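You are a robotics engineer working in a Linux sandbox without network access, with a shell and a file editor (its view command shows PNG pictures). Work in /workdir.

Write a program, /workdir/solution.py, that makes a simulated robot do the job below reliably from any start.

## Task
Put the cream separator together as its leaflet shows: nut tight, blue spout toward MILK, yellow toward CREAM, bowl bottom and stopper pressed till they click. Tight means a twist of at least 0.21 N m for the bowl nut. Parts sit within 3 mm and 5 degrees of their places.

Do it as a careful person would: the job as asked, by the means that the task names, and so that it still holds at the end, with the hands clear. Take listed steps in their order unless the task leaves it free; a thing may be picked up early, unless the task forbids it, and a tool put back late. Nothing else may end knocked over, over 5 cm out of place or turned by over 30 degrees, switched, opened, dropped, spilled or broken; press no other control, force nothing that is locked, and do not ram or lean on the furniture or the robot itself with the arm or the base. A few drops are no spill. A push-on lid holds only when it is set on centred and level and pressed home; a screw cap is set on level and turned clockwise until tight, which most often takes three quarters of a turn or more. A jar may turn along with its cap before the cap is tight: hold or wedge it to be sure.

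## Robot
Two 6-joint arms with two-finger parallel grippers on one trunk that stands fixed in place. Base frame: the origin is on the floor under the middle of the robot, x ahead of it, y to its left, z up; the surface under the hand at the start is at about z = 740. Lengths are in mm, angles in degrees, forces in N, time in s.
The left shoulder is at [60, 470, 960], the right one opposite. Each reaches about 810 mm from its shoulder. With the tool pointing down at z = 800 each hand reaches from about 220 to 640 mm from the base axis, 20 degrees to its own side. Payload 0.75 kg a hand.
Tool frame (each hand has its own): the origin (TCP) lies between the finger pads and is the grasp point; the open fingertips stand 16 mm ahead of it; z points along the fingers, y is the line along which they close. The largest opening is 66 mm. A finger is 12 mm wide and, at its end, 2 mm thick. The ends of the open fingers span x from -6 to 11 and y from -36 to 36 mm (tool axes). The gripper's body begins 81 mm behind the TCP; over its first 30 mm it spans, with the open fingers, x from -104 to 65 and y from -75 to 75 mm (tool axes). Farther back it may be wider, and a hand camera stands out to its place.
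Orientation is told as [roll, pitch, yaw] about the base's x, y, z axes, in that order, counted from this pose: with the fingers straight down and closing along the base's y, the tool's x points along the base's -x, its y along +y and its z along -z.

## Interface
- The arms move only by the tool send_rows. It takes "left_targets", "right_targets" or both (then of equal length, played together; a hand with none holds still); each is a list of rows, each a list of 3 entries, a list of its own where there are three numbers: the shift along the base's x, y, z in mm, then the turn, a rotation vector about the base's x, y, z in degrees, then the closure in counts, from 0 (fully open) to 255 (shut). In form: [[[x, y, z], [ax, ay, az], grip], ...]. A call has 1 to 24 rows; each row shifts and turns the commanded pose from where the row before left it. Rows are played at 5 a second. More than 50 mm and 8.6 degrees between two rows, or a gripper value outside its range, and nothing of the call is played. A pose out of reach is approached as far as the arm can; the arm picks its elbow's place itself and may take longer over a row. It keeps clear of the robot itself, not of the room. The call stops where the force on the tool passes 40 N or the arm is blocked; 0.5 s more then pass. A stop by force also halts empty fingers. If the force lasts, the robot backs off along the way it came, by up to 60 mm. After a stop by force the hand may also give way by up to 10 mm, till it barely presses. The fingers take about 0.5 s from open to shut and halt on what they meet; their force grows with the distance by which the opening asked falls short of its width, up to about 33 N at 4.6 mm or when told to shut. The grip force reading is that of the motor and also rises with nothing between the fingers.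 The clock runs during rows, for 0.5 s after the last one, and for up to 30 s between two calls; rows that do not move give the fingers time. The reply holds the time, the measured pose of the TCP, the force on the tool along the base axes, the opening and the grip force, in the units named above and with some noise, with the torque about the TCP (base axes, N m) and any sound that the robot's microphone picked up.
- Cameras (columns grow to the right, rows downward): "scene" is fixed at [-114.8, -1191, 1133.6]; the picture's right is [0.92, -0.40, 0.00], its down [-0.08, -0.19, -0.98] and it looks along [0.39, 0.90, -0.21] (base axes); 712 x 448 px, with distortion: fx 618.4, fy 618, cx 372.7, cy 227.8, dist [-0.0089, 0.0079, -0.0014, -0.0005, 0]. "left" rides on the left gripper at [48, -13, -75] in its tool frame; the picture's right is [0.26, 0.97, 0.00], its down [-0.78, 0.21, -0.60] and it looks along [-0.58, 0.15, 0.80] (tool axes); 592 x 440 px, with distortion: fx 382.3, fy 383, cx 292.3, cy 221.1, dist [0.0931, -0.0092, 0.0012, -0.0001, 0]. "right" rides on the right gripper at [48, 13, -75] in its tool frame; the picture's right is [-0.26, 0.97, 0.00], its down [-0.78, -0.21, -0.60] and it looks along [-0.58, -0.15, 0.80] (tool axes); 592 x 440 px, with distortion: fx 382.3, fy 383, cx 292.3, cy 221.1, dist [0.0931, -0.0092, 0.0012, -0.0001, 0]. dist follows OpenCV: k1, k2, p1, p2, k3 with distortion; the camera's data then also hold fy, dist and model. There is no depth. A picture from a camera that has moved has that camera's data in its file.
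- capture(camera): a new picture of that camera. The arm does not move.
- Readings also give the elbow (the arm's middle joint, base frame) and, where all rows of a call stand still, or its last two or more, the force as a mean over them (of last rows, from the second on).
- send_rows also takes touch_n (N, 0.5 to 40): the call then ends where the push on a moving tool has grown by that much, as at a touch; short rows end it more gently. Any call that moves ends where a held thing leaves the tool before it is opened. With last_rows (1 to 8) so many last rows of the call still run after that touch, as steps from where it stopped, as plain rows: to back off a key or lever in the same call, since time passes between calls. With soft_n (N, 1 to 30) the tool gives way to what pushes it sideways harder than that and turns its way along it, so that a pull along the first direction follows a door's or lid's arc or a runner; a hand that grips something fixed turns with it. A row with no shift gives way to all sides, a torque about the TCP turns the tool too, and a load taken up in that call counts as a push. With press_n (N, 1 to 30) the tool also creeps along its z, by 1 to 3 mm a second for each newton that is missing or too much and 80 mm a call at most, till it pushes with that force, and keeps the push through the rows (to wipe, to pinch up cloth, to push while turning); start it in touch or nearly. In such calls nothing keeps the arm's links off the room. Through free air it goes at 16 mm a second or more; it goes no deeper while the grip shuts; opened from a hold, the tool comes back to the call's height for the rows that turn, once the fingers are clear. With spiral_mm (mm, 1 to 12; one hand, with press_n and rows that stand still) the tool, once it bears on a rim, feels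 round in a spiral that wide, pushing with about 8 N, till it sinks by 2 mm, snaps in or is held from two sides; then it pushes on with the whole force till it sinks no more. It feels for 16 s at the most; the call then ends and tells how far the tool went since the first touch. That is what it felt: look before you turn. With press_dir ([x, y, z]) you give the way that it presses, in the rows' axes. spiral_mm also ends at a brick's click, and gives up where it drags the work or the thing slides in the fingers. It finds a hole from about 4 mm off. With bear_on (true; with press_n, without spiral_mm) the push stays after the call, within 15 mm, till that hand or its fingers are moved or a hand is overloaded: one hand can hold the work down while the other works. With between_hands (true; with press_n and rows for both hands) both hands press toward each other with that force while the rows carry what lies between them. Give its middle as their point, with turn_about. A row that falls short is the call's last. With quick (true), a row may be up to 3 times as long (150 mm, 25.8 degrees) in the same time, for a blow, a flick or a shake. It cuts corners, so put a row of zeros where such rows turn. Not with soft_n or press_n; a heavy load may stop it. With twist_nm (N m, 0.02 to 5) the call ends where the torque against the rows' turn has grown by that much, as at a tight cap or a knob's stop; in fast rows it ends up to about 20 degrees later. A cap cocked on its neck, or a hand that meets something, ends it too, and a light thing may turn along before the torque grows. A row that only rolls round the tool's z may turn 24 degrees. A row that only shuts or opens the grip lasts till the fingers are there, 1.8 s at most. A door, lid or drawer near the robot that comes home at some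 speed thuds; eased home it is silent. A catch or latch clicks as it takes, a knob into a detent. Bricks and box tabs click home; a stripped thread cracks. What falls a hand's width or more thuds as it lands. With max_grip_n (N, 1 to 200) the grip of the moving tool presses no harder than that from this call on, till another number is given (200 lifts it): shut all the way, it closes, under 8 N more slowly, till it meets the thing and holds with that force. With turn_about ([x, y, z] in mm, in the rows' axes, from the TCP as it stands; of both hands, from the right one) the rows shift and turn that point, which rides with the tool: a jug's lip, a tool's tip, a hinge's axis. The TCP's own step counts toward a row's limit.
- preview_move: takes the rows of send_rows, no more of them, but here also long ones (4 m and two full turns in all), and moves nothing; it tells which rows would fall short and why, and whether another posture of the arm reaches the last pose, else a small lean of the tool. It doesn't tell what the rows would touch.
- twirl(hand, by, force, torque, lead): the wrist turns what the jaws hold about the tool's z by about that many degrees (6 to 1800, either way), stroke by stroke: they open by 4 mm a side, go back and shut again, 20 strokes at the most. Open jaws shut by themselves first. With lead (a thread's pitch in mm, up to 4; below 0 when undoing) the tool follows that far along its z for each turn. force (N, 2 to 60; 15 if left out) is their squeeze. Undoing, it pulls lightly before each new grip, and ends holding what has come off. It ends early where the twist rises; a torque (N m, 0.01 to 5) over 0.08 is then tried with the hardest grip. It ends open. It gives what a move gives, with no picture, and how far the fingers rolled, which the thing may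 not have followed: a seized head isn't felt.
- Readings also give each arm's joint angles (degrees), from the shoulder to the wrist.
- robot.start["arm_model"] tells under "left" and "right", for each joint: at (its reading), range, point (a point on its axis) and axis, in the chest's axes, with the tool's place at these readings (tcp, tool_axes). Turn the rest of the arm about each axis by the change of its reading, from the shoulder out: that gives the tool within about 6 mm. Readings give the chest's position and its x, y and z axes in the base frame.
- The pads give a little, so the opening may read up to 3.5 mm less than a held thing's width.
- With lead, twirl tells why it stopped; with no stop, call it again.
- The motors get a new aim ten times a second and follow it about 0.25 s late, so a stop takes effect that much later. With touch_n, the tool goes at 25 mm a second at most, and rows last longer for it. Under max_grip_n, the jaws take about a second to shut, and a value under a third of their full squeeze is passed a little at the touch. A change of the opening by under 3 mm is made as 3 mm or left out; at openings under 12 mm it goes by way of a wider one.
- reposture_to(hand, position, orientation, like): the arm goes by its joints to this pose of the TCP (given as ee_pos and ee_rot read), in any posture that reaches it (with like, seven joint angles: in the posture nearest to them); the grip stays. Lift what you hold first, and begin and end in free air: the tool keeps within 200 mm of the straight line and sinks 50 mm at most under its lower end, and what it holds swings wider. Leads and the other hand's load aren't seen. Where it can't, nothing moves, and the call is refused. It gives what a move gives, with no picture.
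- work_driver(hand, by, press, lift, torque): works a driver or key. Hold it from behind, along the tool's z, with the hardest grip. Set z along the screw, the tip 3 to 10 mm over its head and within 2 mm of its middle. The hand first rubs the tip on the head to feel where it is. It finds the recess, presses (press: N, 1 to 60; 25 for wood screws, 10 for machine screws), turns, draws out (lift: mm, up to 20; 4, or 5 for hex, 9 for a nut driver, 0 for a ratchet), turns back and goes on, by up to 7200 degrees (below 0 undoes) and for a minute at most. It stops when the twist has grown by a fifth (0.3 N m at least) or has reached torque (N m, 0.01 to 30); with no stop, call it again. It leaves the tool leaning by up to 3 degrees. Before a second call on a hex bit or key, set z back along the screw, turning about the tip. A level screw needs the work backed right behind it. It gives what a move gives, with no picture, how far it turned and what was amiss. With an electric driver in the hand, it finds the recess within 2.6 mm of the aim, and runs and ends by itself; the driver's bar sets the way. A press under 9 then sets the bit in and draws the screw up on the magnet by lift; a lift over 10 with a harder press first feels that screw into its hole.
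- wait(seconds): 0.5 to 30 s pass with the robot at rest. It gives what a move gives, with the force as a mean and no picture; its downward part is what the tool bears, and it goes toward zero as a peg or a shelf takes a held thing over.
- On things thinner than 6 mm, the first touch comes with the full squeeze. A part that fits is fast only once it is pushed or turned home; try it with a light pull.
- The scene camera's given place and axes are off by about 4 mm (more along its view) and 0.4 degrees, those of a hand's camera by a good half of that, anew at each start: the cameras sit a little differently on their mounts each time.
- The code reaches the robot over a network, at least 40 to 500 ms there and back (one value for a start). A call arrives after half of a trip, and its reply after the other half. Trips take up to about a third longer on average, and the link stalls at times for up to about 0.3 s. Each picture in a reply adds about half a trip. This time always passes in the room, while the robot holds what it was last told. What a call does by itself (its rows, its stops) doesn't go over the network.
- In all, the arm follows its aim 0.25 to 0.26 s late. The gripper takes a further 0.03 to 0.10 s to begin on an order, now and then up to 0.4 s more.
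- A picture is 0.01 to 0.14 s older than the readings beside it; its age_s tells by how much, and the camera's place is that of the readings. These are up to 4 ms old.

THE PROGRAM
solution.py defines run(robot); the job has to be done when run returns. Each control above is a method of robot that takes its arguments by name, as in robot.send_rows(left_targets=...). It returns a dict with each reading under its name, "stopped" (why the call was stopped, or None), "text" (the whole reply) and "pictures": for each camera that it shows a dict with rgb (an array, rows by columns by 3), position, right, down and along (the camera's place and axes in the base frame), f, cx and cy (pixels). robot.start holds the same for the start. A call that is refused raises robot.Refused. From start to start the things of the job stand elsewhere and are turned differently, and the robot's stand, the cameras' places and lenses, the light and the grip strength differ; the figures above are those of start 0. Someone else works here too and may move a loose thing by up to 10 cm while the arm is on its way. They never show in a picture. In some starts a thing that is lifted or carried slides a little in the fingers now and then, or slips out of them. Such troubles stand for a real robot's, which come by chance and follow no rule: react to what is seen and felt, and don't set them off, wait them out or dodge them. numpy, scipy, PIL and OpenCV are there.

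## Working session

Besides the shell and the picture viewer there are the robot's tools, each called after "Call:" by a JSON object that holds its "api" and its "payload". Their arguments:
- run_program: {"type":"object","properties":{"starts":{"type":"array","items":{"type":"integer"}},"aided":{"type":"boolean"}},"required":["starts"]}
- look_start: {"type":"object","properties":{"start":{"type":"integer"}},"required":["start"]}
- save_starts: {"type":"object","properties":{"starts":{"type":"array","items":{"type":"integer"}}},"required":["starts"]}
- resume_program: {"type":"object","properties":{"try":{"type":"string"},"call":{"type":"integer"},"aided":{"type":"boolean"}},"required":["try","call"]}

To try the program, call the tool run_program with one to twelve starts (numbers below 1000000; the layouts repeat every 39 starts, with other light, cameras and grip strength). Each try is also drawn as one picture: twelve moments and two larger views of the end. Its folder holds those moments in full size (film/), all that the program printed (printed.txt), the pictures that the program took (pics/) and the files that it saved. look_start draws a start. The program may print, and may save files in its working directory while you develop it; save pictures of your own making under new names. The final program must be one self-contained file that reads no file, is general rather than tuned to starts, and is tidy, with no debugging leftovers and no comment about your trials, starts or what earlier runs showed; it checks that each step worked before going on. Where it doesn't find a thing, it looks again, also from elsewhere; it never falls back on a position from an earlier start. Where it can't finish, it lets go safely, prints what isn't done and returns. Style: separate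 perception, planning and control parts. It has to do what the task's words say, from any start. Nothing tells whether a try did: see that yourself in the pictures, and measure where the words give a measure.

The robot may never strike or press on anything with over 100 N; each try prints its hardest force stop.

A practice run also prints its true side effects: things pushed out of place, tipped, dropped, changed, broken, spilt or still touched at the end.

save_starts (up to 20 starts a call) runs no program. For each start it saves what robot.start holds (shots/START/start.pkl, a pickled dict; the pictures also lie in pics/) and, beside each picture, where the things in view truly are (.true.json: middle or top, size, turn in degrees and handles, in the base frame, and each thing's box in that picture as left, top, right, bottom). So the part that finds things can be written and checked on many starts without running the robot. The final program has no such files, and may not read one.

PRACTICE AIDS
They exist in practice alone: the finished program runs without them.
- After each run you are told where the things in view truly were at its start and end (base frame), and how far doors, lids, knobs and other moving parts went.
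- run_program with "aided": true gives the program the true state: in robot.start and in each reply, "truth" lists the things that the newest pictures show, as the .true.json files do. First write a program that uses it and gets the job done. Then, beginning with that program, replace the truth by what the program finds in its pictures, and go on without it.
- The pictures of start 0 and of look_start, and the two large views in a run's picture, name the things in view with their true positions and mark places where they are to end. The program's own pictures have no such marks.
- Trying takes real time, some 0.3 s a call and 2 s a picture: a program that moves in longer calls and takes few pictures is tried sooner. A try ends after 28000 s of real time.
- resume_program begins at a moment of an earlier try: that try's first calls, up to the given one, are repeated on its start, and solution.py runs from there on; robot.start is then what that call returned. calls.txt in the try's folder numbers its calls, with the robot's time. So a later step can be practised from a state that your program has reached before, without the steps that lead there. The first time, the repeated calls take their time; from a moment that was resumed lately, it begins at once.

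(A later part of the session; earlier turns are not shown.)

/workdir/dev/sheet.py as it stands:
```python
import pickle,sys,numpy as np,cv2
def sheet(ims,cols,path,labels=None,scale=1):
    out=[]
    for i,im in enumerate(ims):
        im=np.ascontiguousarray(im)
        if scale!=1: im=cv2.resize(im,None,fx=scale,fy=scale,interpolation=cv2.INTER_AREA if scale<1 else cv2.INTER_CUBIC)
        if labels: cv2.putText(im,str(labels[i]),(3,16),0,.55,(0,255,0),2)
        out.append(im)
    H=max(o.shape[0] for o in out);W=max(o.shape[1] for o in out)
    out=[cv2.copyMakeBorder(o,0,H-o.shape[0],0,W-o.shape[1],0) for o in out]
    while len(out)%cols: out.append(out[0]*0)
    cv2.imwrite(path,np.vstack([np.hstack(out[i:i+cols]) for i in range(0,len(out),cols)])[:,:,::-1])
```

```bash
cd /workdir; sed -n 330,640p src/60_skills.py; cat dev/harness.py dev/full.py dev/e13.py dev/build.sh
```

```text
        """A planner for the table as it will be when a step is due."""
        earlier = STEPS[len([thing for thing in self.scene.things if thing.placed]) - 1:STEPS.index(step)]
        stacked = [Thing(other.kind, seat_of(other, self.base, self.milk), None) for other in earlier]
        for thing in stacked:
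            thing.placed = True
        used = {other.kind for other in earlier} - {step.kind}
        return self.planner.changed([thing for kind in used for thing in self.scene.loose(kind)], stacked)

    def make_room(self, step):
        """Moves away later parts that would be hard to get at once this step's part is on."""
        following = STEPS[STEPS.index(step) + 1:]
        for later in following:
            for thing in self.candidates(later) if later.kind != step.kind else ():
                if np.linalg.norm(thing.place - self.base.place) > 230:
                    continue
                due = self.planner_before(later)
                if due.pick_cost(thing) < 4:
                    continue
                now, then = self.planner.pick_cost(thing), self.planner_before(following[0]).pick_cost(thing)
                note("room", kind=thing.kind, now=now, then=then)
                if now < 3 or now + 0.3 < then:
                    relay = self.planner.relay(thing, goal_of(later, self.base, self.milk), self.area, due)
                    if relay:
                        self.move(thing, *relay[1:])

    # ---------------------------------------------------------------- fitting

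    def insert(self, step, goal, carry):
        """Brings the load over its seat and lowers it onto that, feeling round if it catches on a rim."""
        arm, hand = self.arm, goal.pose @ carry.place
        end = step.seat + step.drop + step.thread

        def aim(height, off=(0, 0)):
            seat = self.seat(step, give=0.5 if height > step.entry else 1.2)
            turned = seat if SHAPES[step.kind].blocks else aimed(hand @ self.load[1], UP)
            return pose(np.r_[seat[:2, 3] + off, TABLE + height], turned)

        top = end + goal.above
        self.go_to(self.hand_for(aim(top)))
        self.clear_height = top
        if not self.inspect():
            raise Trouble("the part doesn't show in the hand")
        for z in sorted({top - 7, *np.arange(step.entry + 8, top - 15, 22)}, reverse=True):
            arm.line(self.hand_for(aim(z)), step=12)
            note("down", z=z, miss=difference(self.load_pose, aim(z)), f=arm.force)
        for off in np.vstack([np.zeros((2, 2)), circle_points(1.5, 0, 4)[:, :2], circle_points(2.5, 0, 6)[:, :2]]):
            self.inspect()
            arm.settle(self.hand_for(aim(step.entry + 2.5, off)), self.foot)
            note("entry", miss=difference(self.load_pose, aim(step.entry + 2.5)), f=arm.force)
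            if step.drop:
                return arm.settle(self.hand_for(aim(end)), self.foot)
            self.sink(aim(max(end, step.entry - 4), off), step=6)
            if self.sink(aim(end)) < (4.5 if step.clicks else 2.5):
                return
            arm.line(self.hand_for(aim(step.entry + 6)), step=6, free=False)
        raise Trouble("the part doesn't go down to its seat")

    def find_seated(self, step, picture):
        """A step's part as the picture shows it on or near its seat, or None."""
        thing = Thing(step.kind, self.seat(step), None)
        others = [other for other in self.scene.things if other.placed and other is not self.on_stack(step.kind)]
        tries = twist_grid(*[steps(3 if step.play else 1.5, 0.75)] * 2, np.arange(-3, 6 + step.thread, 0.75))
        if step.kind == "stopper":
            tries = twist_grid(*[steps(1.5, 0.75)] * 2, (0, 3), *[steps(4, 0.8) * DEG] * 2)
        seen = picture.fit(thing.shape, thing.pose, spread(2, 3, 2, 2), tries, others, edges=False)
        note("seated", support=seen and seen.support, share=seen and seen.share, off=seen and axis_difference(seen.pose, thing.pose), draw=(picture, [(thing.shape, seen.pose)] if seen else []))
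        along_axis = unit(picture.eye[:3, 3] - thing.place)[2] > np.cos(8 * DEG)
        if seen is None or seen.support < 0.4 or (step.kind == "stopper" and along_axis):
            return None
        thing.pose = picture.turned_to_fit(thing.shape, seen.pose) if thing.shape.blocks else seen.pose
        note("nozzle", heading=thing.pose is not None and heading(thing.pose[:3, 0]) / DEG) if thing.shape.blocks else 0
        return None if thing.pose is None else thing

    def sight_seated(self, step):
        """Looks for a step's part on the stack, from where the hand is and then from better places."""
        seat, shape, found = self.seat(step), SHAPES[step.kind], []
        top = apply(seat, np.array([50 * bool(shape.blocks), 0, shape.height]))
        eyes = [top + 190 * UP]
        for attempt in range(3):
            if attempt and not self.go_see(top, 190, shun=eyes):
                break
            picture = self.picture()
            eyes.append(picture.eye[:3, 3])
            thing = self.find_seated(step, picture)
            self.scene.update(picture)
            found += [thing] if thing else []
            if thing and (is_down(thing, seat) or len(found) > 1):
                return thing
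        return found[0] if found else None

    # ---------------------------------------------------------------- the nut

    def turn_nut(self, nut, sweep, **options):
        """Turns the hand about the nut's axis, clockwise, and follows the thread."""
        arm = self.arm
        angles = np.linspace(0, sweep, int(abs(sweep) / (8 * DEG)) + 2)[1:]
        poses = nut.pose @ turn(2, -angles) @ inverse(nut.pose) @ arm.pose
        poses[:, 2, 3] -= self.PITCH * np.maximum(angles, 0) / (2 * np.pi)
        arm.follow(arm.model.joints(poses), free=sweep < 0, **options)

    def nip_up(self, nut):
        """Turns by a few small steps, fewer than would make the fingers slip. Returns the twist that the nut bears."""
        twists = []
        for _ in range(4):
            self.turn_nut(nut, 4 * DEG)
            self.link.call("wait", seconds=0.5)
            twists.append(self.arm.twist)
        note("nip", twists=np.array(twists), qslack=self.arm.slack)
        return np.median(twists)

    def tighten(self, step):
        """Screws the nut down stroke by stroke."""
        nut, snug, idle, nips = self.find_seated(step, self.picture()), False, [0.06], []
        if nut is None:
            raise Trouble("the nut doesn't show on its thread")
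        seat = self.seat(step)
        nut.pose = shift(z=np.clip(nut.place[2] - seat[2, 3], 0, step.thread)) @ seat
        side, hand, sweep = self.planner.stroke(nut)
        note("stroke", side=side, sweep=sweep / DEG, tilt=np.arccos(-hand[2, 2]) / DEG)
        self.use(side)
        arm, self.grip = self.arm, GRIPS["nut"]
        self.go_to(nut.pose @ hand @ shift(z=-45))
        arm.set_opening(self.grip.narrow)
        arm.line(nut.pose @ hand @ shift(z=-15))
        for _ in range(int(9 * 2 * np.pi / sweep) + 8):
            arm.settle(nut.pose @ hand, across=1.2, up=1.2)
            seen = self.find_seated(step, self.picture())
            if seen is not None:
                nut.pose = shift(z=np.clip((seen.place[2] + nut.place[2]) / 2 - seat[2, 3], 0, step.thread)) @ seat
            arm.set_opening(0)
            if not self._feels_load():
                raise Trouble(f"the fingers closed to {arm.opening:.1f} mm")
            start = heading(arm.pose[:3, 1])
            if snug:
                nips.append((self.nip_up(nut) - np.median(idle)) / self.TIGHT)
                snug = nips[-1] > 0.3
                if sum(nip > 1.45 for nip in nips) >= 2 or sum(nip > 1.1 for nip in nips) >= 5:
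                    return self.let_go()
            else:
                try:
                    self.turn_nut(nut, sweep, twist_nm=0.18)
                    idle.append(arm.twist)
                except Stopped:
                    snug = True
                note("turned", twist=arm.twist, snug=snug, f=arm.force, z=nut.place[2] - TABLE)
            turned = wrap(start - heading(arm.pose[:3, 1]) - sweep / 2) + sweep / 2
            nut.pose = shift(z=max(nut.place[2] - self.PITCH * turned / (2 * np.pi) - seat[2, 3], 0)) @ seat
            arm.relax()
            arm.set_opening(self.grip.narrow)
            self.turn_nut(nut, -turned)
        raise Trouble("the nut doesn't get tight")

    # ---------------------------------------------------------------- the job

    def poke(self, top, forces, yaws=TURNS):
        """Presses on a point of a part on the stack with the shut fingers. Returns whether that clicked."""
        side, hand = self.planner.poke(top, yaws)
        self.use(side)
        arm = self.arm
        arm.set_opening(0)
        self.go_to(shift(z=35) @ hand)
        arm.line(shift(z=12) @ hand)
        arm.settle(shift(z=4) @ hand)
        arm.line(shift(z=-2) @ hand, free=False)
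        clicked = self.press(apply(inverse(hand), top), forces, top[2] - 14)
        for z in (10, 35):
            arm.line(shift(z=z) @ hand, free=z > 10)
        arm.set_opening(arm.FULL_OPENING)
        return clicked

    def press_round(self, ring):
        """Presses the ring down at its highest place and at two more."""
        highest = heading(-ring.pose[:3, 2])
        for angle in highest + np.array([0, 110, -110]) * DEG:
            radius = GRIPS["ring"].radius + 0.7
            top = apply(pose(ring.place) @ turn(2, angle), np.array([radius, 0, ring.shape.height]))
            self.poke(top, (5, 9), angle + np.array([90, -90]) * DEG)

    def put_on(self, step):
        self.make_room(step)
        self.insert(step, *self.fetch(step))
        if step.clicks and step.onto == "base":
            self.has_clicked = self.press(self.foot, self.PUSHES, TABLE + step.seat - 3)
        if step.thread:
            self.arm.push(-4 * UP, self.foot)
            self.turn_nut(Thing(step.kind, aimed(self.load_pose, UP), None), 60 * DEG)
        self.let_go()
        self.stack(step)

    def stack(self, step):
        """Enters a step's part in the scene as standing in its seat."""
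        self.topmost = Thing(step.kind, self.seat(step), spread(1, 1, 0.5))
        self.topmost.placed = True
        self.scene.things.append(self.topmost)

    def finish(self, step):
        """Tightens or presses home a part that is on the stack, and checks by sight that it sits in its place."""
        if step.thread:
            self.tighten(step)
        seat, thing = self.seat(step), self.sight_seated(step)
        if thing and step.clicks and not self.has_clicked:
            self.has_clicked = self.poke(apply(thing.pose, thing.shape.height * UP), self.PUSHES)
            if not self.has_clicked:
                raise Trouble("the part doesn't click")
            thing = self.sight_seated(step)
        if thing and step.drop and not is_down(thing, seat):
            self.press_round(thing)
            thing = self.sight_seated(step)
        if not thing or not is_down(thing, seat):
            raise Trouble("the part doesn't show in its seat")
        if step.play:
            note("misfit", share=misfit(thing, seat_of(step, self.base, self.milk)), off=difference(thing.pose, seat_of(step, self.base, self.milk)))
            if not self.sits_well(step, thing):
                raise Trouble("the part stands askew in its seat")
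            self.topmost.pose = pose(np.r_[thing.place[:2], seat[2, 3]], aimed(thing.pose, UP))

    def sits_well(self, step, thing):
        """At first, leaves a good margin for what comes on top."""
        allowed = min(0.65 + 0.1 * self.attempt, 0.9) if step.play else np.inf
        return is_down(thing, self.seat(step)) and misfit(thing, seat_of(step, self.base, self.milk)) < allowed

    def free_hand(self):
        """Sets down what the hand holds, or else opens it, and takes it away from things."""
        arm = self.arm
        arm.relax()
        if self.load and self._feels_load():
            self.lift_clear()
            self.inspect()
            spot = self.planner.refuge(self.side, Thing(self.load[0], self.load_pose, None), self.load[1], self.grip, self.area)
            return self.set_down(*spot)
        self.drop_load()

    def drop_load(self):
        arm = self.arm
        if self.load:
            self.scene.suspect(self.load_pose[:3, 3])
        self._set_load(None)
        if arm.opening < arm.FULL_OPENING - 2:
            arm.set_opening(max(arm.opening, self.grip.narrow))
            self.back_off()

    def recover(self, step):
        """After a trouble: frees the hand and finds out whether the step's part has stayed on the stack."""
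        try:
            self.free_hand()
        except Trouble as trouble:
            print(f"{step.name}: {trouble}")
            self.drop_load()
        if self.topmost is None and step.kind in self.scene.missing():
            self.stack(step)
        if self.topmost is not None:
            thing = self.sight_seated(step)
            if not (thing and (self.sits_well(step, thing) or step.clicks or step.thread or step.drop)):
                self.scene.things.remove(self.topmost)
                self.topmost = None
                if thing:
                    self.scene.add_loose(thing)
                else:
                    self.scene.suspect(self.base.place)

    def do(self, step):
        self.topmost, self.has_clicked = None, False
        for self.attempt in range(7):
            try:
                if self.attempt:
                    self.recover(step)
                if self.topmost is None:
                    self.put_on(step)
                return self.finish(step)
            except Trouble as trouble:
                print(f"{step.name}: {trouble}")
                note("TROUBLE", why=str(trouble))
        raise Trouble(f"gave up on the {step.name}")

    def stand_back(self):
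        """Lets go of everything and takes both hands away."""
        for action in (self.free_hand, self.drop_load, self.park):
            try:
                action()
            except Trouble as trouble:
                print(f"while standing back: {trouble}")


def run(robot):
    assembler, left = Assembler(robot), list(STEPS)
    try:
        assembler.prepare()
        while left:
            assembler.do(left[0])
            left.pop(0)
    except Trouble as trouble:
        print(trouble)
    assembler.stand_back()
    print("Not done: " + ", ".join(step.name for step in left) if left else "The separator is put together.")


import pickle, time, os, traceback
np.set_printoptions(precision=2,suppress=True,linewidth=220)
class DEV: n=0; calls=0; link=None; log=[]; t0=time.time(); quiet=False
def dev_draw(p,items,s=1):
    im=cv2.resize(p.rgb.astype(np.uint8),None,fx=s,fy=s,interpolation=cv2.INTER_CUBIC)
    for shape,at in items:
        X,_,_=p.contour(shape,at,4,())
        for u,v in (p.pixels(apply(at,X))+.5)*s-.5: cv2.circle(im,(int(round(u)),int(round(v))),0,(0,255,255),-1)
    return im[::-1,::-1]
def note(what,draw=None,**k):
    out=[]
    for a,v in k.items():
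        if isinstance(v,np.ndarray) and v.shape==(6,) and not a.startswith('q'): v=v/[1,1,1,DEG,DEG,DEG]
        if isinstance(v,np.ndarray) and a.startswith('q'): v=v/DEG
        out.append(f'{a}={v:.2f}' if isinstance(v,(float,np.floating)) else f'{a}={v}')
    if draw:
        cv2.imwrite(f'n{DEV.calls:04d}_{what.replace(" ","_")}.jpg',dev_draw(*draw)[:,:,::-1])
    line=f'[{DEV.calls}] {what} '+' '.join(out)
    open('notes.txt','a').write(line+'\n')
_call=Link.call
def _logged(self,control,**a):
    r=_call(self,control,**a); DEV.calls+=1
    keep={k:v for k,v in r.items() if k not in('pictures','truth')}
    if control=='capture': keep['pic']=r['pictures'][a['camera']]; keep['state']={k:v for k,v in self.readings.items() if k not in('pictures','truth')}
    pickle.dump((DEV.calls,control,a,keep),open('calls.pkl','ab'))
    odd={k:v for k,v in r.items() if not k.startswith(('left_','right_','chest','right joints','left joints','stops so far','stopped in')) and k not in('text','time_s','pictures','truth') and v}
    if odd: note('reply',**{k.replace(' ','_'):v for k,v in odd.items()})
    return r
Link.call=_logged
class _P(pickle.Pickler):
    def persistent_id(s,o):
        if isinstance(o,type) and globals().get(o.__name__) is o: return ('g',o.__name__)
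        if isinstance(o,Shape):
            for k,v in SHAPES.items():
                if v is o: return ('s',k)
        if isinstance(o,Link): return ('l',)
        if isinstance(o,Picture): return ('p',o.camera.model.shoulder[1]>0,o.rgb.astype(np.uint8),o.q,o.opening)
class _U(pickle.Unpickler):
    def persistent_load(s,i):
        if i[0]=='p':
            p=Picture(None,*i[2:]); s.pics.append((p,'left' if i[1] else 'right')); return p
        return globals()[i[1]] if i[0]=='g' else SHAPES[i[1]] if i[0]=='s' else s.link
def save(w,name):
    _P(open(f'ck_{name}.pkl','wb')).dump((w,DEV.calls)); note('checkpoint '+name,call=DEV.calls,t=time.time()-DEV.t0)
def restore(path,robot=None):
    u=_U(open(path,'rb')); u.link=robot and Link(robot); u.pics=[]
    w,DEV.calls=u.load()
    for p,h in u.pics: p.camera=w.cameras[h]
    return w

_do=Assembler.do
def _do2(self,step):
    save(self,f'step{STEPS.index(step)}'); note('==== '+step.name); _do(self,step)
Assembler.do=_do2
def go_on(robot,run,k):
    import glob
    w=restore(sorted(glob.glob(f'/workdir/runs/{run}*'))[0]+f'/ck_step{k}.pkl',robot)
    try:
        for step in STEPS[k:]: w.do(step)
    except Trouble as t: print(t)
    w.stand_back()



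def run(robot): go_on(robot,'019',8)
#!/bin/bash
# build.sh [dev run file]
cd /workdir
if [ -z "$1" ]; then cat src/*.py | grep -v '^ *note(' > solution.py; else cat src/*.py dev/harness.py $1 > solution.py; fi
python -m py_compile solution.py
```

```bash
cd /workdir; cat dev/lib.py dev/ed.py dev/ns.py dev/tr.py; nproc; free -g
```

```text
import sys,glob,pickle,json,time
sys.path.insert(0,'/workdir/dev')
from sheet import sheet
from prof import NAMES, objects
for f in sorted(glob.glob('/workdir/src/*.py')):
    exec(compile(open(f).read(),f,'exec'))
np.set_printoptions(precision=2,suppress=True,linewidth=220)
def truth(s):
    T={}
    for f in glob.glob(f'/workdir/shots/{s%39}/pics/*.true.json'):
        for t in json.load(open(f))['things']: T[(t['name'],tuple(t['centre']))]=t
    return list(T.values())
def read_pose(st,h):
    return pose(st[h+'_ee_pos'],Rotation.from_euler('xyz',st[h+'_ee_rot'],degrees=True).as_matrix())@pointing_down()
def load(path):
    L=pickle.load(open(path,'rb')); st=L['start']; cams={}
    for h in HANDS:
        cams[h]=Camera(ArmModel(st['arm_model'][h],np.array(st['chest position'])),st['pictures'][h],read_pose(st,h))
    P=[Picture.read(cams[e['cam']],e['pic'],e['state'][e['cam']+'_opening']) for e in L['log'] if 'pic' in e]
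    return L,cams,P
def draw(p,items,s=1,mask=False):
    im=p.rgb.astype(np.uint8)
    if mask: im=im.copy(); im[p.usable==0,2]=120
    im=cv2.resize(im,None,fx=s,fy=s,interpolation=cv2.INTER_CUBIC)
    for it in items:
        shape,at=it[:2]; col=it[2] if len(it)>2 else (0,255,255)
        X,_,_=p.contour(shape,at,4,())
        for u,v in (p.pixels(apply(at,X))+.5)*s-.5: cv2.circle(im,(int(round(u)),int(round(v))),1 if s>2 else 0,col,-1)
    return im[::-1,::-1]
exec(compile(open('/workdir/dev/harness.py').read(),'harness','exec'))
def note(what,draw=None,**k): print(what,k)
def calls(run):
    f=open(sorted(glob.glob(f'/workdir/runs/{run}*'))[0]+'/calls.pkl','rb'); out=[]
    while True:
        try: out.append(pickle.load(f))
        except EOFError: return out
def pics(run,w,a=0,b=10**9):
    return {n:Picture.read(w.cameras[x['camera']],k['pic'],k['state'][x['camera']+'_opening']) for n,c,x,k in calls(run) if c=='capture' and a<=n<=b}
def ck(run,name): return restore(sorted(glob.glob(f'/workdir/runs/{run}*'))[0]+f'/ck_{name}.pkl')
def sub(f,a,b):
    import glob; f=glob.glob(f'/workdir/src/{f}*')[0]
    s=open(f).read(); assert s.count(a)==1,(f,a,s.count(a)); open(f,'w').write(s.replace(a,b))
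def between(f,a,b,new):
    import glob; f=glob.glob(f'/workdir/src/{f}*')[0]
    s=open(f).read(); assert s.count(a)==1,(f,a,s.count(a)); i=s.index(a); j=s.index(b,i) if b else len(s); open(f,'w').write(s[:i]+new+s[j:])
import sys,glob,cv2,os
from sheet import sheet
d=sorted(glob.glob(f'/workdir/runs/{sys.argv[1]}*'))[0]; fs=[]
for a in sys.argv[2:]: fs+=sorted(glob.glob(f'{d}/n{int(a):04d}*.jpg')) if a.isdigit() else sorted(glob.glob(f'{d}/n*{a}*.jpg'))
n=len(fs); sheet([cv2.imread(f)[:,:,::-1] for f in fs],min(n,3 if n<10 else 4),'/workdir/pics/ns.png',[os.path.basename(f)[1:-4] for f in fs],1 if n<7 else .8 if n<10 else .65)
from lib import *
run,ckn,side,a,b=sys.argv[1:6]; w=ck(*ckn.split(':')); m=w.cameras[side].model
for n,c,x,k in calls(run):
    if int(a)<=n<=int(b) and c!='capture':
        q=m.read_joints(read_pose(k,side)); h=m.hand_pose(q)
        rows=x.get(side+'_targets',[]); 
        print(n,h[:3,3]-w.base.place,to_rotvec(h@inverse(H))/DEG if 'H' in globals() else '','q',q/DEG,'F',k[side+'_ft_force'],k[side+'_opening'],'cmd',np.sum([r[0] for r in rows],axis=0) if rows else '')
        if 'H' not in globals(): H=h
2
               total        used        free      shared  buff/cache   available
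Mem:               3           0           3           0           0           3
Swap:              0           0           0
```

```bash
cd /workdir; ls runs | tail -12; awk '/==== bowl nut/,/==== blue/' runs/025_start34/notes.txt | cut -c1-220 | head -120
```

```text
021_start2
022_start2
023_start2
024_start2
025_start1
025_start13
025_start18
025_start22
025_start25
025_start3
025_start34
025_start8
[405] ==== bowl nut 
[405] plan direct=0.09 relay=False side=right tilt=0.00
[407] before grip there=True fresh=False s=0.72 share=1.00 off=[ 0.1   0.63 -0.6   0.33 -0.17  0.  ] votes=0.00
[407] TROUBLE why=the part isn't where it was
[409] seated support=None share=None off=None
[411] seated support=0.20 share=0.67 off=[-1.46 -0.69 -2.54 -0.01  1.73  0.  ]
[413] seated support=0.20 share=0.63 off=[ 1.64 -0.25 -3.35 -1.25  0.07  0.  ]
[413] search missing=['nut'] spot=[ 480. -395.  745.]
[415] searched missing=[]
[415] plan direct=0.08 relay=False side=right tilt=0.00
[417] before grip there=True fresh=False s=0.67 share=1.00 off=[ 0.05 -0.05 -0.79 -0.07 -0.09  0.  ] votes=0.00
[417] TROUBLE why=the part isn't where it was
[419] seated support=None share=None off=None
[421] seated support=0.25 share=0.64 off=[-1.09 -1.06 -4.09  0.19  1.91 -0.  ]
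[423] seated support=0.19 share=0.67 off=[ 1.   -0.97 -1.97 -1.79  0.36  0.  ]
[423] search missing=['nut'] spot=[ 455. -395.  745.]
[425] searched missing=[]
[425] plan direct=0.08 relay=False side=right tilt=0.00
[427] before grip there=True fresh=False s=0.64 share=1.00 off=[ 0.18 -0.1  -1.11 -0.12 -0.2  -0.  ] votes=0.00
[427] TROUBLE why=the part isn't where it was
[429] seated support=None share=None off=None
[431] seated support=0.22 share=0.64 off=[-1.27 -1.19 -3.4   0.06  1.57 -0.  ]
[433] seated support=0.19 share=0.63 off=[ 0.98 -0.77 -3.2  -1.8   0.62  0.  ]
[433] search missing=['nut'] spot=[ 380. -195.  745.]
[435] searched missing=['nut']
[435] search missing=['nut'] spot=[ 480. -395.  745.]
[437] searched missing=[]
[437] plan direct=0.08 relay=False side=right tilt=0.00
[439] before grip there=True fresh=True s=0.49 share=1.00 off=[ 0.09 -0.41 -1.22 -0.64  0.31 -0.  ] votes=0.00
[442] before grip there=True fresh=False s=0.49 share=1.00 off=[ 0.09 -0.41 -1.22 -0.64  0.31 -0.  ] votes=0.00
[447] at grip miss=[ 0.53 -0.23  0.65 -0.08  0.04 -0.12]
[448] closed miss=[-0.24  0.16  0.55 -0.2  -0.1  -0.13] opening=30.30 width=31.60 f=[ 3.1  0.7 -0.3]
[450] held scores=[0.46 0.43] moved=[-0.17 -0.44 -0.49  0.1  -0.46 -0.  ]
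[452] held scores=[0.51 0.47] moved=[-0.13  0.21  0.04  0.63 -0.52 -0.  ]
[453] down z=168.00 miss=[-0.22 -0.43 -1.02 -0.25  0.36 -0.  ] f=[-3.6 -3.1 -1.5]
[454] held scores=[0.51 0.48] moved=[ 0.04  0.07 -0.1  -0.34 -0.65  0.01]
[458] entry miss=[ 0.85  0.67  0.24  0.11 -0.16  0.16] f=[ 4.4  5.  -0.4]
[459] in miss=[-0.08 -0.97  0.   -0.17 -0.06  0.13] f=[0.8 0.7 5. ]
[468] seated support=0.61 share=1.00 off=[ 0.96  0.13  8.58 -0.24 -0.7   0.  ]
[468] stroke side=right sweep=180.00 tilt=0.00
[473] seated support=0.50 share=0.95 off=[-0.17 -0.06  9.92  0.15 -0.    0.  ]
[475] turned twist=0.05 snug=False f=[ 0.5  1.1 -4.7] z=156.27
[480] seated support=0.50 share=0.94 off=[-0.25  0.09  8.83  0.2   0.1  -0.  ]
[482] turned twist=0.05 snug=False f=[4.2 2.5 0.9] z=155.61
[488] seated support=0.51 share=0.94 off=[ 0.01  0.02  8.19  0.02  0.11 -0.  ]
[490] turned twist=0.04 snug=False f=[ 6.4  4.6 -0.9] z=154.96
[496] seated support=0.48 share=0.94 off=[-0.21 -0.05  7.14 -0.08  0.06  0.  ]
[498] turned twist=0.03 snug=False f=[5.4 3.8 0.6] z=154.11
[504] seated support=0.48 share=0.94 off=[ 0.01  0.16  6.81 -0.28  0.09  0.  ]
[506] turned twist=0.06 snug=False f=[1.9 1.1 0. ] z=153.52
[512] seated support=0.48 share=0.94 off=[-0.17 -0.02  5.42 -0.21  0.13  0.  ]
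[514] turned twist=0.04 snug=False f=[ 1.1  1.8 -0.3] z=152.54
[520] seated support=0.48 share=0.94 off=[-0.2  -0.06  4.68 -0.27  0.11  0.  ]
[522] turned twist=0.03 snug=False f=[ 2.8  1.6 -0.4] z=151.67
[529] seated support=0.46 share=0.94 off=[-0.41  0.07  3.42 -0.48 -0.06  0.  ]
[531] turned twist=0.07 snug=False f=[5.3 4.3 0.2] z=150.61
[536] seated support=0.47 share=0.94 off=[-0.02 -0.11  3.02 -0.24 -0.65  0.  ]
[538] turned twist=0.04 snug=False f=[3.6 2.4 0.2] z=149.88
[544] seated support=0.51 share=0.95 off=[-0.47 -0.08  2.03 -1.02  0.43  0.  ]
[546] turned twist=0.00 snug=False f=[ 7.1  4.3 -0.2] z=149.01
[552] seated support=0.52 share=0.95 off=[-0.05 -0.09  1.   -0.22  0.07  0.  ]
[554] turned twist=0.07 snug=False f=[2.3 1.4 0.2] z=148.07
[559] seated support=0.48 share=0.94 off=[-0.08  0.16  0.28 -0.31  0.05  0.  ]
[561] reply stopped=stopped in row 17 (right hand): the torque grew by the amount asked; the commanded pose is now the measured one
[561] turned twist=-0.20 snug=True f=[-1.8 -1.1 -0.3] z=147.23
[569] seated support=0.47 share=0.94 off=[ 0.1  -0.3  -0.22  0.29 -0.56  0.  ]
[578] nip twists=[0.29 0.29 0.3  0.31] qslack=[-0.25  0.82 -0.46 -0.13 -0.27  2.31]
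[584] seated support=0.51 share=0.95 off=[-0.02  0.15 -0.07 -0.06 -0.19  0.  ]
[593] nip twists=[0.03 0.23 0.29 0.34] qslack=[ 0.01 -0.77  0.41 -0.04 -0.5   2.85]
[600] seated support=0.54 share=0.76 off=[-0.49 -0.05 -0.49 -0.63  0.25  0.  ]
[609] nip twists=[0.09 0.09 0.25 0.33] qslack=[ 0.08  0.72 -0.38 -0.08 -0.55  2.72]
[617] seated support=0.49 share=0.94 off=[-0.1  -0.14 -0.03 -0.26  0.21  0.  ]
[626] nip twists=[0.2  0.11 0.17 0.29] qslack=[-0.05  0.86 -0.62 -0.21  0.05  2.75]
[634] seated support=0.47 share=0.94 off=[-0.22 -0.22 -0.06 -0.62  0.42  0.  ]
[643] nip twists=[0.18 0.06 0.23 0.36] qslack=[ 0.18  0.81 -0.16 -0.05 -0.37  2.79]
[648] seated support=0.47 share=0.91 off=[-0.31 -0.01 -0.5  -0.4   0.72  0.  ]
[657] nip twists=[0.11 0.1  0.13 0.32] qslack=[ 0.2  -0.82  0.51  0.01 -0.52  2.61]
[662] seated support=0.45 share=0.94 off=[-0.21  0.   -0.44  0.06  0.4  -0.  ]
[671] nip twists=[0.18 0.14 0.08 0.3 ] qslack=[-0.02  0.73 -0.33  0.01  0.2   2.32]
[676] seated support=0.47 share=0.94 off=[-0.09 -0.12 -0.22 -0.12  0.37  0.  ]
[685] nip twists=[0.21 0.12 0.12 0.28] qslack=[-0.12  0.72 -0.31  0.07 -0.4   2.02]
[690] seated support=0.50 share=0.75 off=[-0.52  0.73 -1.4   1.2   0.21 -0.  ]
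[699] nip twists=[0.14 0.2  0.04 0.24] qslack=[-0.2   0.55 -0.05 -0.1  -0.25  2.03]
[704] seated support=0.46 share=0.93 off=[-0.23 -0.16 -0.3  -0.49  0.85  0.  ]
[713] nip twists=[0.16 0.2  0.06 0.24] qslack=[-0.07 -0.74  0.36 -0.15 -0.2   2.44]
[718] seated support=0.56 share=0.76 off=[-0.28 -0.36 -0.24 -0.78  0.44  0.  ]
[727] nip twists=[0.19 0.17 0.08 0.21] qslack=[ 0.05  0.85 -0.49  0.   -0.19  1.79]
[734] seated support=0.54 share=0.76 off=[-0.28 -0.23 -0.81 -0.71  0.44  0.  ]
[743] nip twists=[0.16 0.16 0.05 0.19] qslack=[ 0.15 -0.72  0.35 -0.   -0.41  2.16]
[749] seated support=0.52 share=0.76 off=[-0.09 -0.32 -0.19 -0.9  -0.33  0.  ]
[758] nip twists=[0.2  0.15 0.1  0.25] qslack=[-0.15  0.71 -0.36  0.02 -0.32  1.75]
[763] seated support=0.48 share=0.95 off=[-0.22 -0.1  -0.05 -0.46  0.37  0.  ]
[772] nip twists=[0.18 0.15 0.06 0.22] qslack=[ 0.44  0.61 -0.41  0.06 -0.99  1.81]
[775] TROUBLE why=the nut doesn't get tight
[782] seated support=0.67 share=0.75 off=[ 0.19  0.43 -0.67  1.38 -1.    0.  ]
[783] seated support=0.68 share=0.77 off=[ 0.17  0.42 -0.71  1.29 -0.88  0.  ]
[783] stroke side=right sweep=180.00 tilt=0.00
[788] seated support=0.45 share=0.95 off=[-0.13  0.04 -0.43  0.01 -0.06  0.  ]
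[790] reply stopped=stopped in row 3 (right hand): the torque grew by the amount asked; the commanded pose is now the measured one
[790] turned twist=-0.37 snug=True f=[-2.3 -0.5 -2.8] z=147.02
[797] seated support=0.52 share=0.95 off=[ 0.1  -0.19  0.05 -0.88  0.14  0.  ]
[806] nip twists=[0.1  0.08 0.29 0.38] qslack=[ 0.16  0.59 -0.15  0.16 -0.3   2.7 ]
[812] seated support=0.49 share=0.95 off=[-0.26 -0.07 -0.37 -0.29  0.2   0.  ]
[821] nip twists=[0.13 0.08 0.31 0.34] qslack=[ 0.34  0.69 -0.28  0.43 -0.13  2.77]
[827] seated support=0.52 share=0.75 off=[-0.49  0.84 -1.49  1.49 -0.28  0.  ]
[836] nip twists=[0.19 0.03 0.25 0.26] qslack=[ 0.4   0.65 -0.2   0.23 -0.57  2.7 ]
[842] seated support=0.52 share=0.75 off=[-0.21  1.15 -1.32  1.26 -0.2   0.  ]
[851] nip twists=[0.14 0.04 0.17 0.31] qslack=[ 0.44  0.63 -0.37  0.32 -0.1   2.36]
[857] seated support=0.48 share=0.89 off=[-0.26 -0.03 -0.55 -0.3   0.57  0.  ]
[866] nip twists=[0.23 0.19 0.11 0.22] qslack=[-0.08  0.6  -0.14  0.1  -0.06  2.2 ]
[872] seated support=0.51 share=0.76 off=[-0.01 -0.6  -0.21 -0.88  0.03  0.  ]
[881] nip twists=[0.22 0.16 0.14 0.25] qslack=[-0.03  0.7  -0.32 -0.   -0.29  2.15]
[887] seated support=0.48 share=0.94 off=[-0.14 -0.23 -0.56 -0.15  0.22  0.  ]
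[896] nip twists=[0.19 0.11 0.14 0.29] qslack=[ 0.42  0.72 -0.43  0.12 -0.62  2.4 ]
[902] seated support=0.53 share=0.75 off=[-0.43  0.52 -1.34  1.18  0.06 -0.  ]
[911] nip twists=[0.2  0.17 0.07 0.21] qslack=[ 0.28  0.88 -0.7   0.07 -0.39  1.71]
[917] seated support=0.49 share=0.93 off=[-0.49 -0.22 -0.55 -0.55  0.48  0.  ]
[926] nip twists=[0.19 0.17 0.04 0.19] qslack=[ 0.26  0.82 -0.53 -0.03 -0.1   1.92]
[935] seated support=0.52 share=0.76 off=[-0.18 -0.05 -0.47 -0.48  0.33  0.  ]
[944] nip twists=[0.22 0.19 0.17 0.13] qslack=[ 0.13  0.77 -0.41 -0.03  0.24  1.22]
```

```bash
cd /workdir; export OMP_NUM_THREADS=1; python dev/ns.py 025_start34 407 415 439 442 450 473 
```

```text
(no output)
```

View /workdir/pics/ns.png

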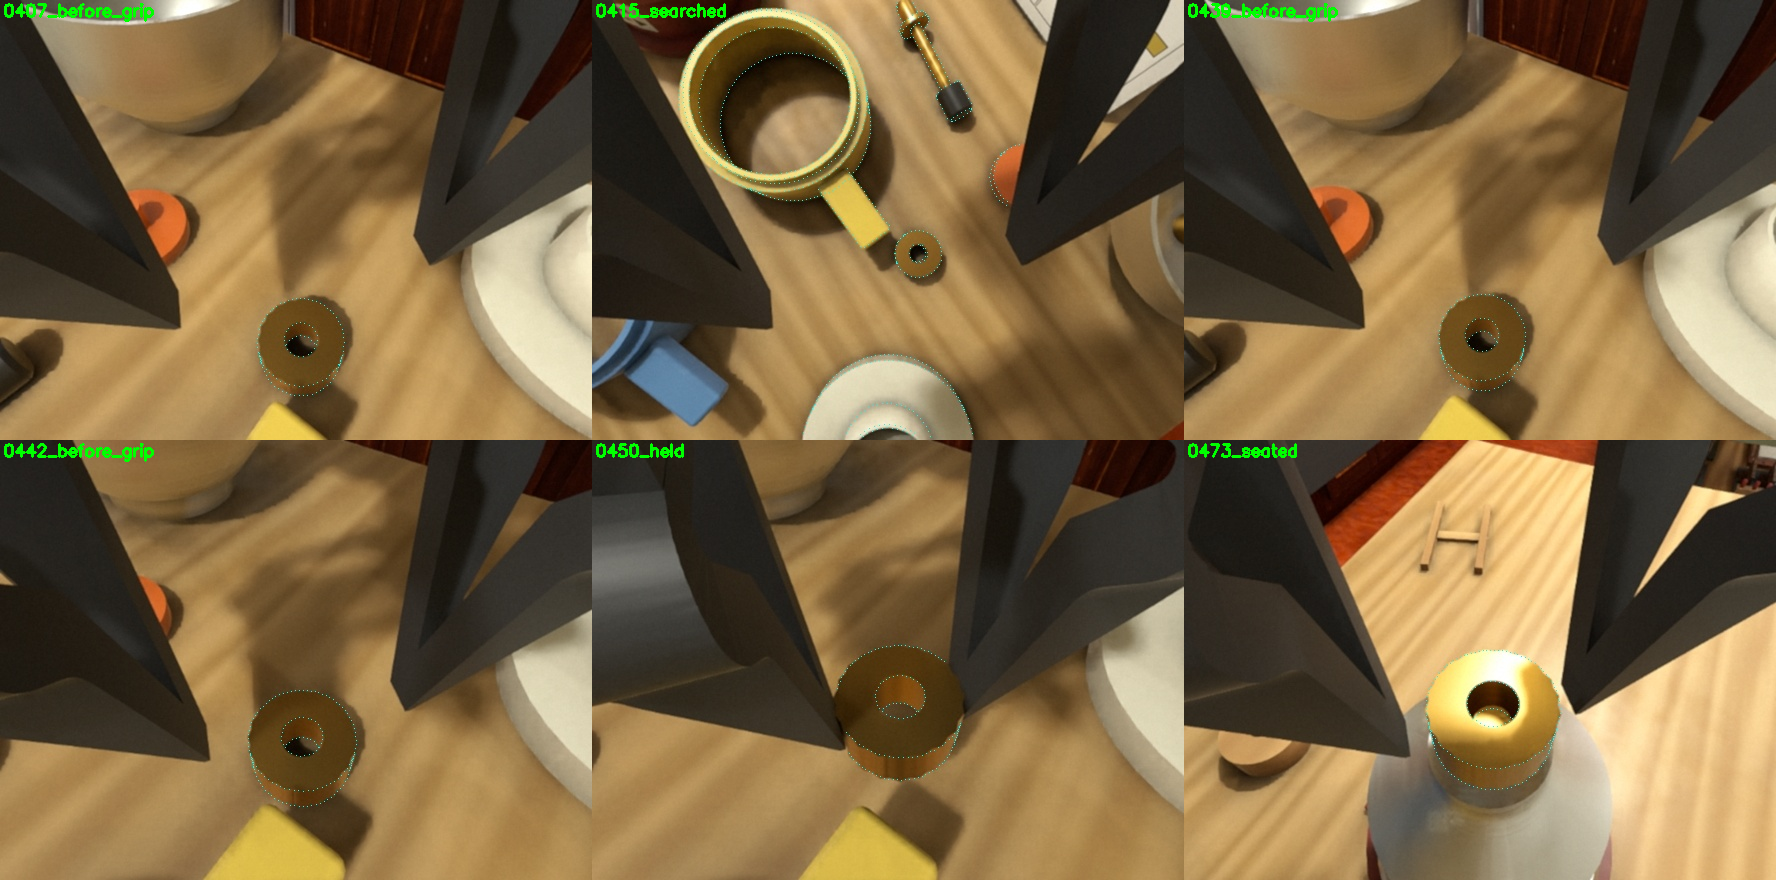

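```bash
cd /workdir; for s in 1 3 8 13 18 22 25 34; do echo "-- $s"; awk '/==== rubber ring/,/==== first/' runs/025_start$s/notes.txt | grep -E 'entry|seated|push|TROUBLE' | cut -c1-150 | head -14; done; ls runs/025_start3 | grep -v jpg | grep -v pkl
```

```text
-- 1
[107] entry miss=[-0.44  0.39  0.31  0.   -0.05 -0.01] f=[0.2 0.2 1.1]
[115] seated support=0.60 share=0.35 off=[-1.02 -0.57  7.19  1.93 -1.05  0.  ]
[118] seated support=0.57 share=0.77 off=[ 0.08 -0.1   5.24  1.45 -2.58  0.  ]
[125] push F=5 z=79.16 f=[-0.1  2.5  1.6]
[126] push F=9 z=67.09 f=[2.  1.8 2.4]
[138] push F=5 z=83.25 f=[0.8 1.3 0.4]
[139] push F=9 z=77.85 f=[ 1.1  2.5 10.5]
[149] push F=5 z=83.12 f=[1.7 0.6 0.4]
[150] push F=9 z=75.74 f=[-0.1 -1.4  2.6]
[155] seated support=0.26 share=0.37 off=[ 0.96 -0.88  6.02 -2.11  2.2   0.  ]
[157] seated support=0.31 share=0.52 off=[ 0.99 -1.1   0.71 -3.18 -1.39  0.  ]
[159] seated support=0.28 share=0.62 off=[-0.74  0.12  1.76 -0.27  0.12  0.  ]
[159] TROUBLE why=the part doesn't show in its seat
[161] seated support=0.22 share=0.53 off=[-1.04  0.22  0.31  0.87 -1.99  0.  ]
-- 3
[152] entry miss=[ 0.09  0.59  0.66  0.08 -0.12 -0.06] f=[-2.9 -1.7  0.2]
[160] seated support=0.75 share=0.25 off=[ 0.58  0.19 -0.24  0.74  0.71 -0.  ]
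-- 8
[144] entry miss=[ 1.77 -0.72  1.05  0.23 -0.4   0.12] f=[-1.2 -0.5  0.6]
[154] seated support=0.81 share=0.54 off=[ 0.56  0.3  -0.12  0.2   0.   -0.  ]
-- 13
[80] entry miss=[ 0.49 -0.31  0.06 -0.1  -0.1   0.09] f=[ 1.  -0.2  0.7]
[88] seated support=0.80 share=0.20 off=[ 0.09 -0.56 -0.12  0.05 -0.52  0.  ]
-- 18
[133] entry miss=[ 0.17 -0.7  -0.37 -0.17  0.04 -0.02] f=[-2.4 -2.1 -0.6]
[141] seated support=0.73 share=0.27 off=[ 0.37  0.39  0.55 -0.25  0.19  0.  ]
-- 22
[85] entry miss=[ 0.61  0.93  1.71  0.18 -0.1  -0.27] f=[ 4.2  3.5 -1.6]
[94] seated support=0.73 share=0.29 off=[-1.26  0.53  5.7   0.2  -2.53  0.  ]
[96] seated support=0.80 share=0.77 off=[-1.2   0.45  4.8  -1.45 -5.4   0.  ]
[105] push F=5 z=82.57 f=[0.3 0.7 4. ]
[106] push F=9 z=82.57 f=[ 0.9  1.5 12. ]
[116] push F=5 z=82.39 f=[1.4 0.1 8.7]
[117] push F=9 z=82.40 f=[ 2.1  2.6 15.2]
[129] push F=5 z=85.41 f=[1.  2.  0.1]
[130] push F=9 z=79.72 f=[1.  1.3 1.9]
[135] seated support=0.83 share=0.17 off=[ 0.13  0.24 -1.54  0.83 -0.95  0.  ]
-- 25
[122] entry miss=[-0.6   0.67 -0.08 -0.17 -0.08  0.14] f=[ 4.2  3.  -0.9]
[132] seated support=0.75 share=0.22 off=[-0.3   0.2   0.95 -0.74  0.05  0.  ]
-- 34
[111] entry miss=[ 1.51  1.13  1.47  0.38 -0.51 -0.  ] f=[ 2.6  3.1 -0.9]
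[123] seated support=0.71 share=0.26 off=[-0.28 -0.1   0.08  0.5  -0.01  0.  ]
calls.txt
film
film.png
notes.txt
pics
printed.txt
solution.py
```

```bash
cd /workdir; grep -n -B14 -A8 "closed to 10.7" runs/025_start18/notes.txt | cut -c1-170; grep -B4 -A4 "isn't where" runs/025_start25/notes.txt | cut -c1-170 | head -30
```

```text
195-[417] held scores=[0.46 0.43] moved=[-1.85  1.86 -1.82  2.38  0.78 -0.02]
196-[420] held scores=[0.38 0.37] moved=[-1.31  0.31 -3.43  1.85  3.6  -0.03]
197-[421] down z=168.00 miss=[-0.35 -0.28 -1.37 -0.15  0.17 -0.06] f=[ 5.9  5.4 -0.1]
198-[422] held scores=[0.42 0.39] moved=[-0.35  0.03  0.34 -0.07  1.21 -0.  ]
199-[427] entry miss=[ 0.98 -1.27  0.79 -0.1   0.09 -0.  ] f=[ 4.5  3.  -0.8]
200-[428] in miss=[ 1.15  0.39  2.88 -0.1  -0.5   0.26] f=[3.3 3.1 0.1]
201-[429] in miss=[ 1.53  1.05  2.16  0.58 -0.61 -0.  ] f=[5.3 4.4 3.5]
202-[430] in miss=[ 1.47  1.04  2.    0.29 -0.41 -0.04] f=[-4.6 -5.2  1.7]
203-[431] in miss=[ 1.71  1.28  1.98  0.38 -0.31 -0.08] f=[ 3.4  1.8 12.2]
204-[432] in miss=[ 1.69  1.27  2.14  0.58 -0.52 -0.31] f=[5.1 3.2 5.7]
205-[436] reply heard=thud
206-[441] seated support=0.80 share=0.92 off=[ 2.15  1.52  7.41 -0.3   0.4   0.  ]
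207-[441] stroke side=right sweep=180.00 tilt=0.00
208-[447] seated support=0.15 share=0.65 off=[ 1.11 -0.96 -4.74 -0.3  -0.06  0.  ]
209:[448] TROUBLE why=the fingers closed to 10.7 mm
210-[455] seated support=0.29 share=0.72 off=[ 1.34 -1.39 -4.32  1.07  2.34 -0.  ]
211-[457] seated support=0.31 share=0.95 off=[-2.79 -0.3   1.99  0.23  3.09 -0.  ]
212-[459] seated support=0.18 share=0.65 off=[-1.61 -0.29 -3.52  1.96  1.35 -0.  ]
213-[459] search missing=['nut'] spot=[355. -45. 745.]
214-[461] searched missing=[]
215-[461] plan direct=2.97 relay=False side=right tilt=15.00
216-[463] before grip there=True fresh=True s=0.66 share=1.00 off=[ 0.15  0.37 -0.76  0.07 -0.01 -0.  ] votes=0.00
217-[466] before grip there=True fresh=True s=0.62 share=1.00 off=[ 0.21  0.45 -0.23 -0.09 -0.04  0.  ] votes=0.00
[58] room kind=stopper now=inf then=inf
[58] plan direct=0.00 relay=False side=right tilt=0.00
[60] gone kind=bottom s=0.04 share=0.73
[60] before grip there=False fresh=False s=0.62 share=1.00 off=[ 0.02 -0.03  0.01 -0.12 -0.1  -0.  ] votes=0.00
[60] TROUBLE why=the part isn't where it was
[61] room kind=hood now=5.59 then=5.59
[61] room kind=nut now=5.40 then=5.40
[61] room kind=stopper now=inf then=inf
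[61] plan direct=0.00 relay=False side=right tilt=0.00
```

```bash
cd /workdir; export OMP_NUM_THREADS=1; python dev/ns.py 025_start18 417 420 422 441 447 461; grep -E "^\[(40|41)" runs/025_start18/notes.txt | cut -c1-170 
```

```text
[40] held scores=[0.6  0.57] moved=[-0.19 -0.08  0.02 -0.1  -0.02  0.  ]
[406] seated support=0.72 share=0.68 off=[ 0.57 -0.06  0.4  -0.01 -0.14  0.  ]
[406] checkpoint step7 call=406 t=672.78
[406] ==== bowl nut 
[406] plan direct=2.29 relay=False side=right tilt=20.00
[408] before grip there=True fresh=True s=0.73 share=1.00 off=[ 0.07  0.27 -0.77  0.32 -0.27  0.  ] votes=0.00
[411] before grip there=True fresh=True s=0.62 share=1.00 off=[ 0.08  0.16 -0.5   0.56 -0.   -0.  ] votes=0.00
[414] at grip miss=[-0.   -0.11 -0.18 -0.04  0.21 -0.06]
[415] closed miss=[ 0.36 -0.48 -1.53 -0.17  0.07  0.15] opening=30.40 width=31.60 f=[-0.1  1.1  7.6]
[417] held scores=[0.46 0.43] moved=[-1.85  1.86 -1.82  2.38  0.78 -0.02]
```

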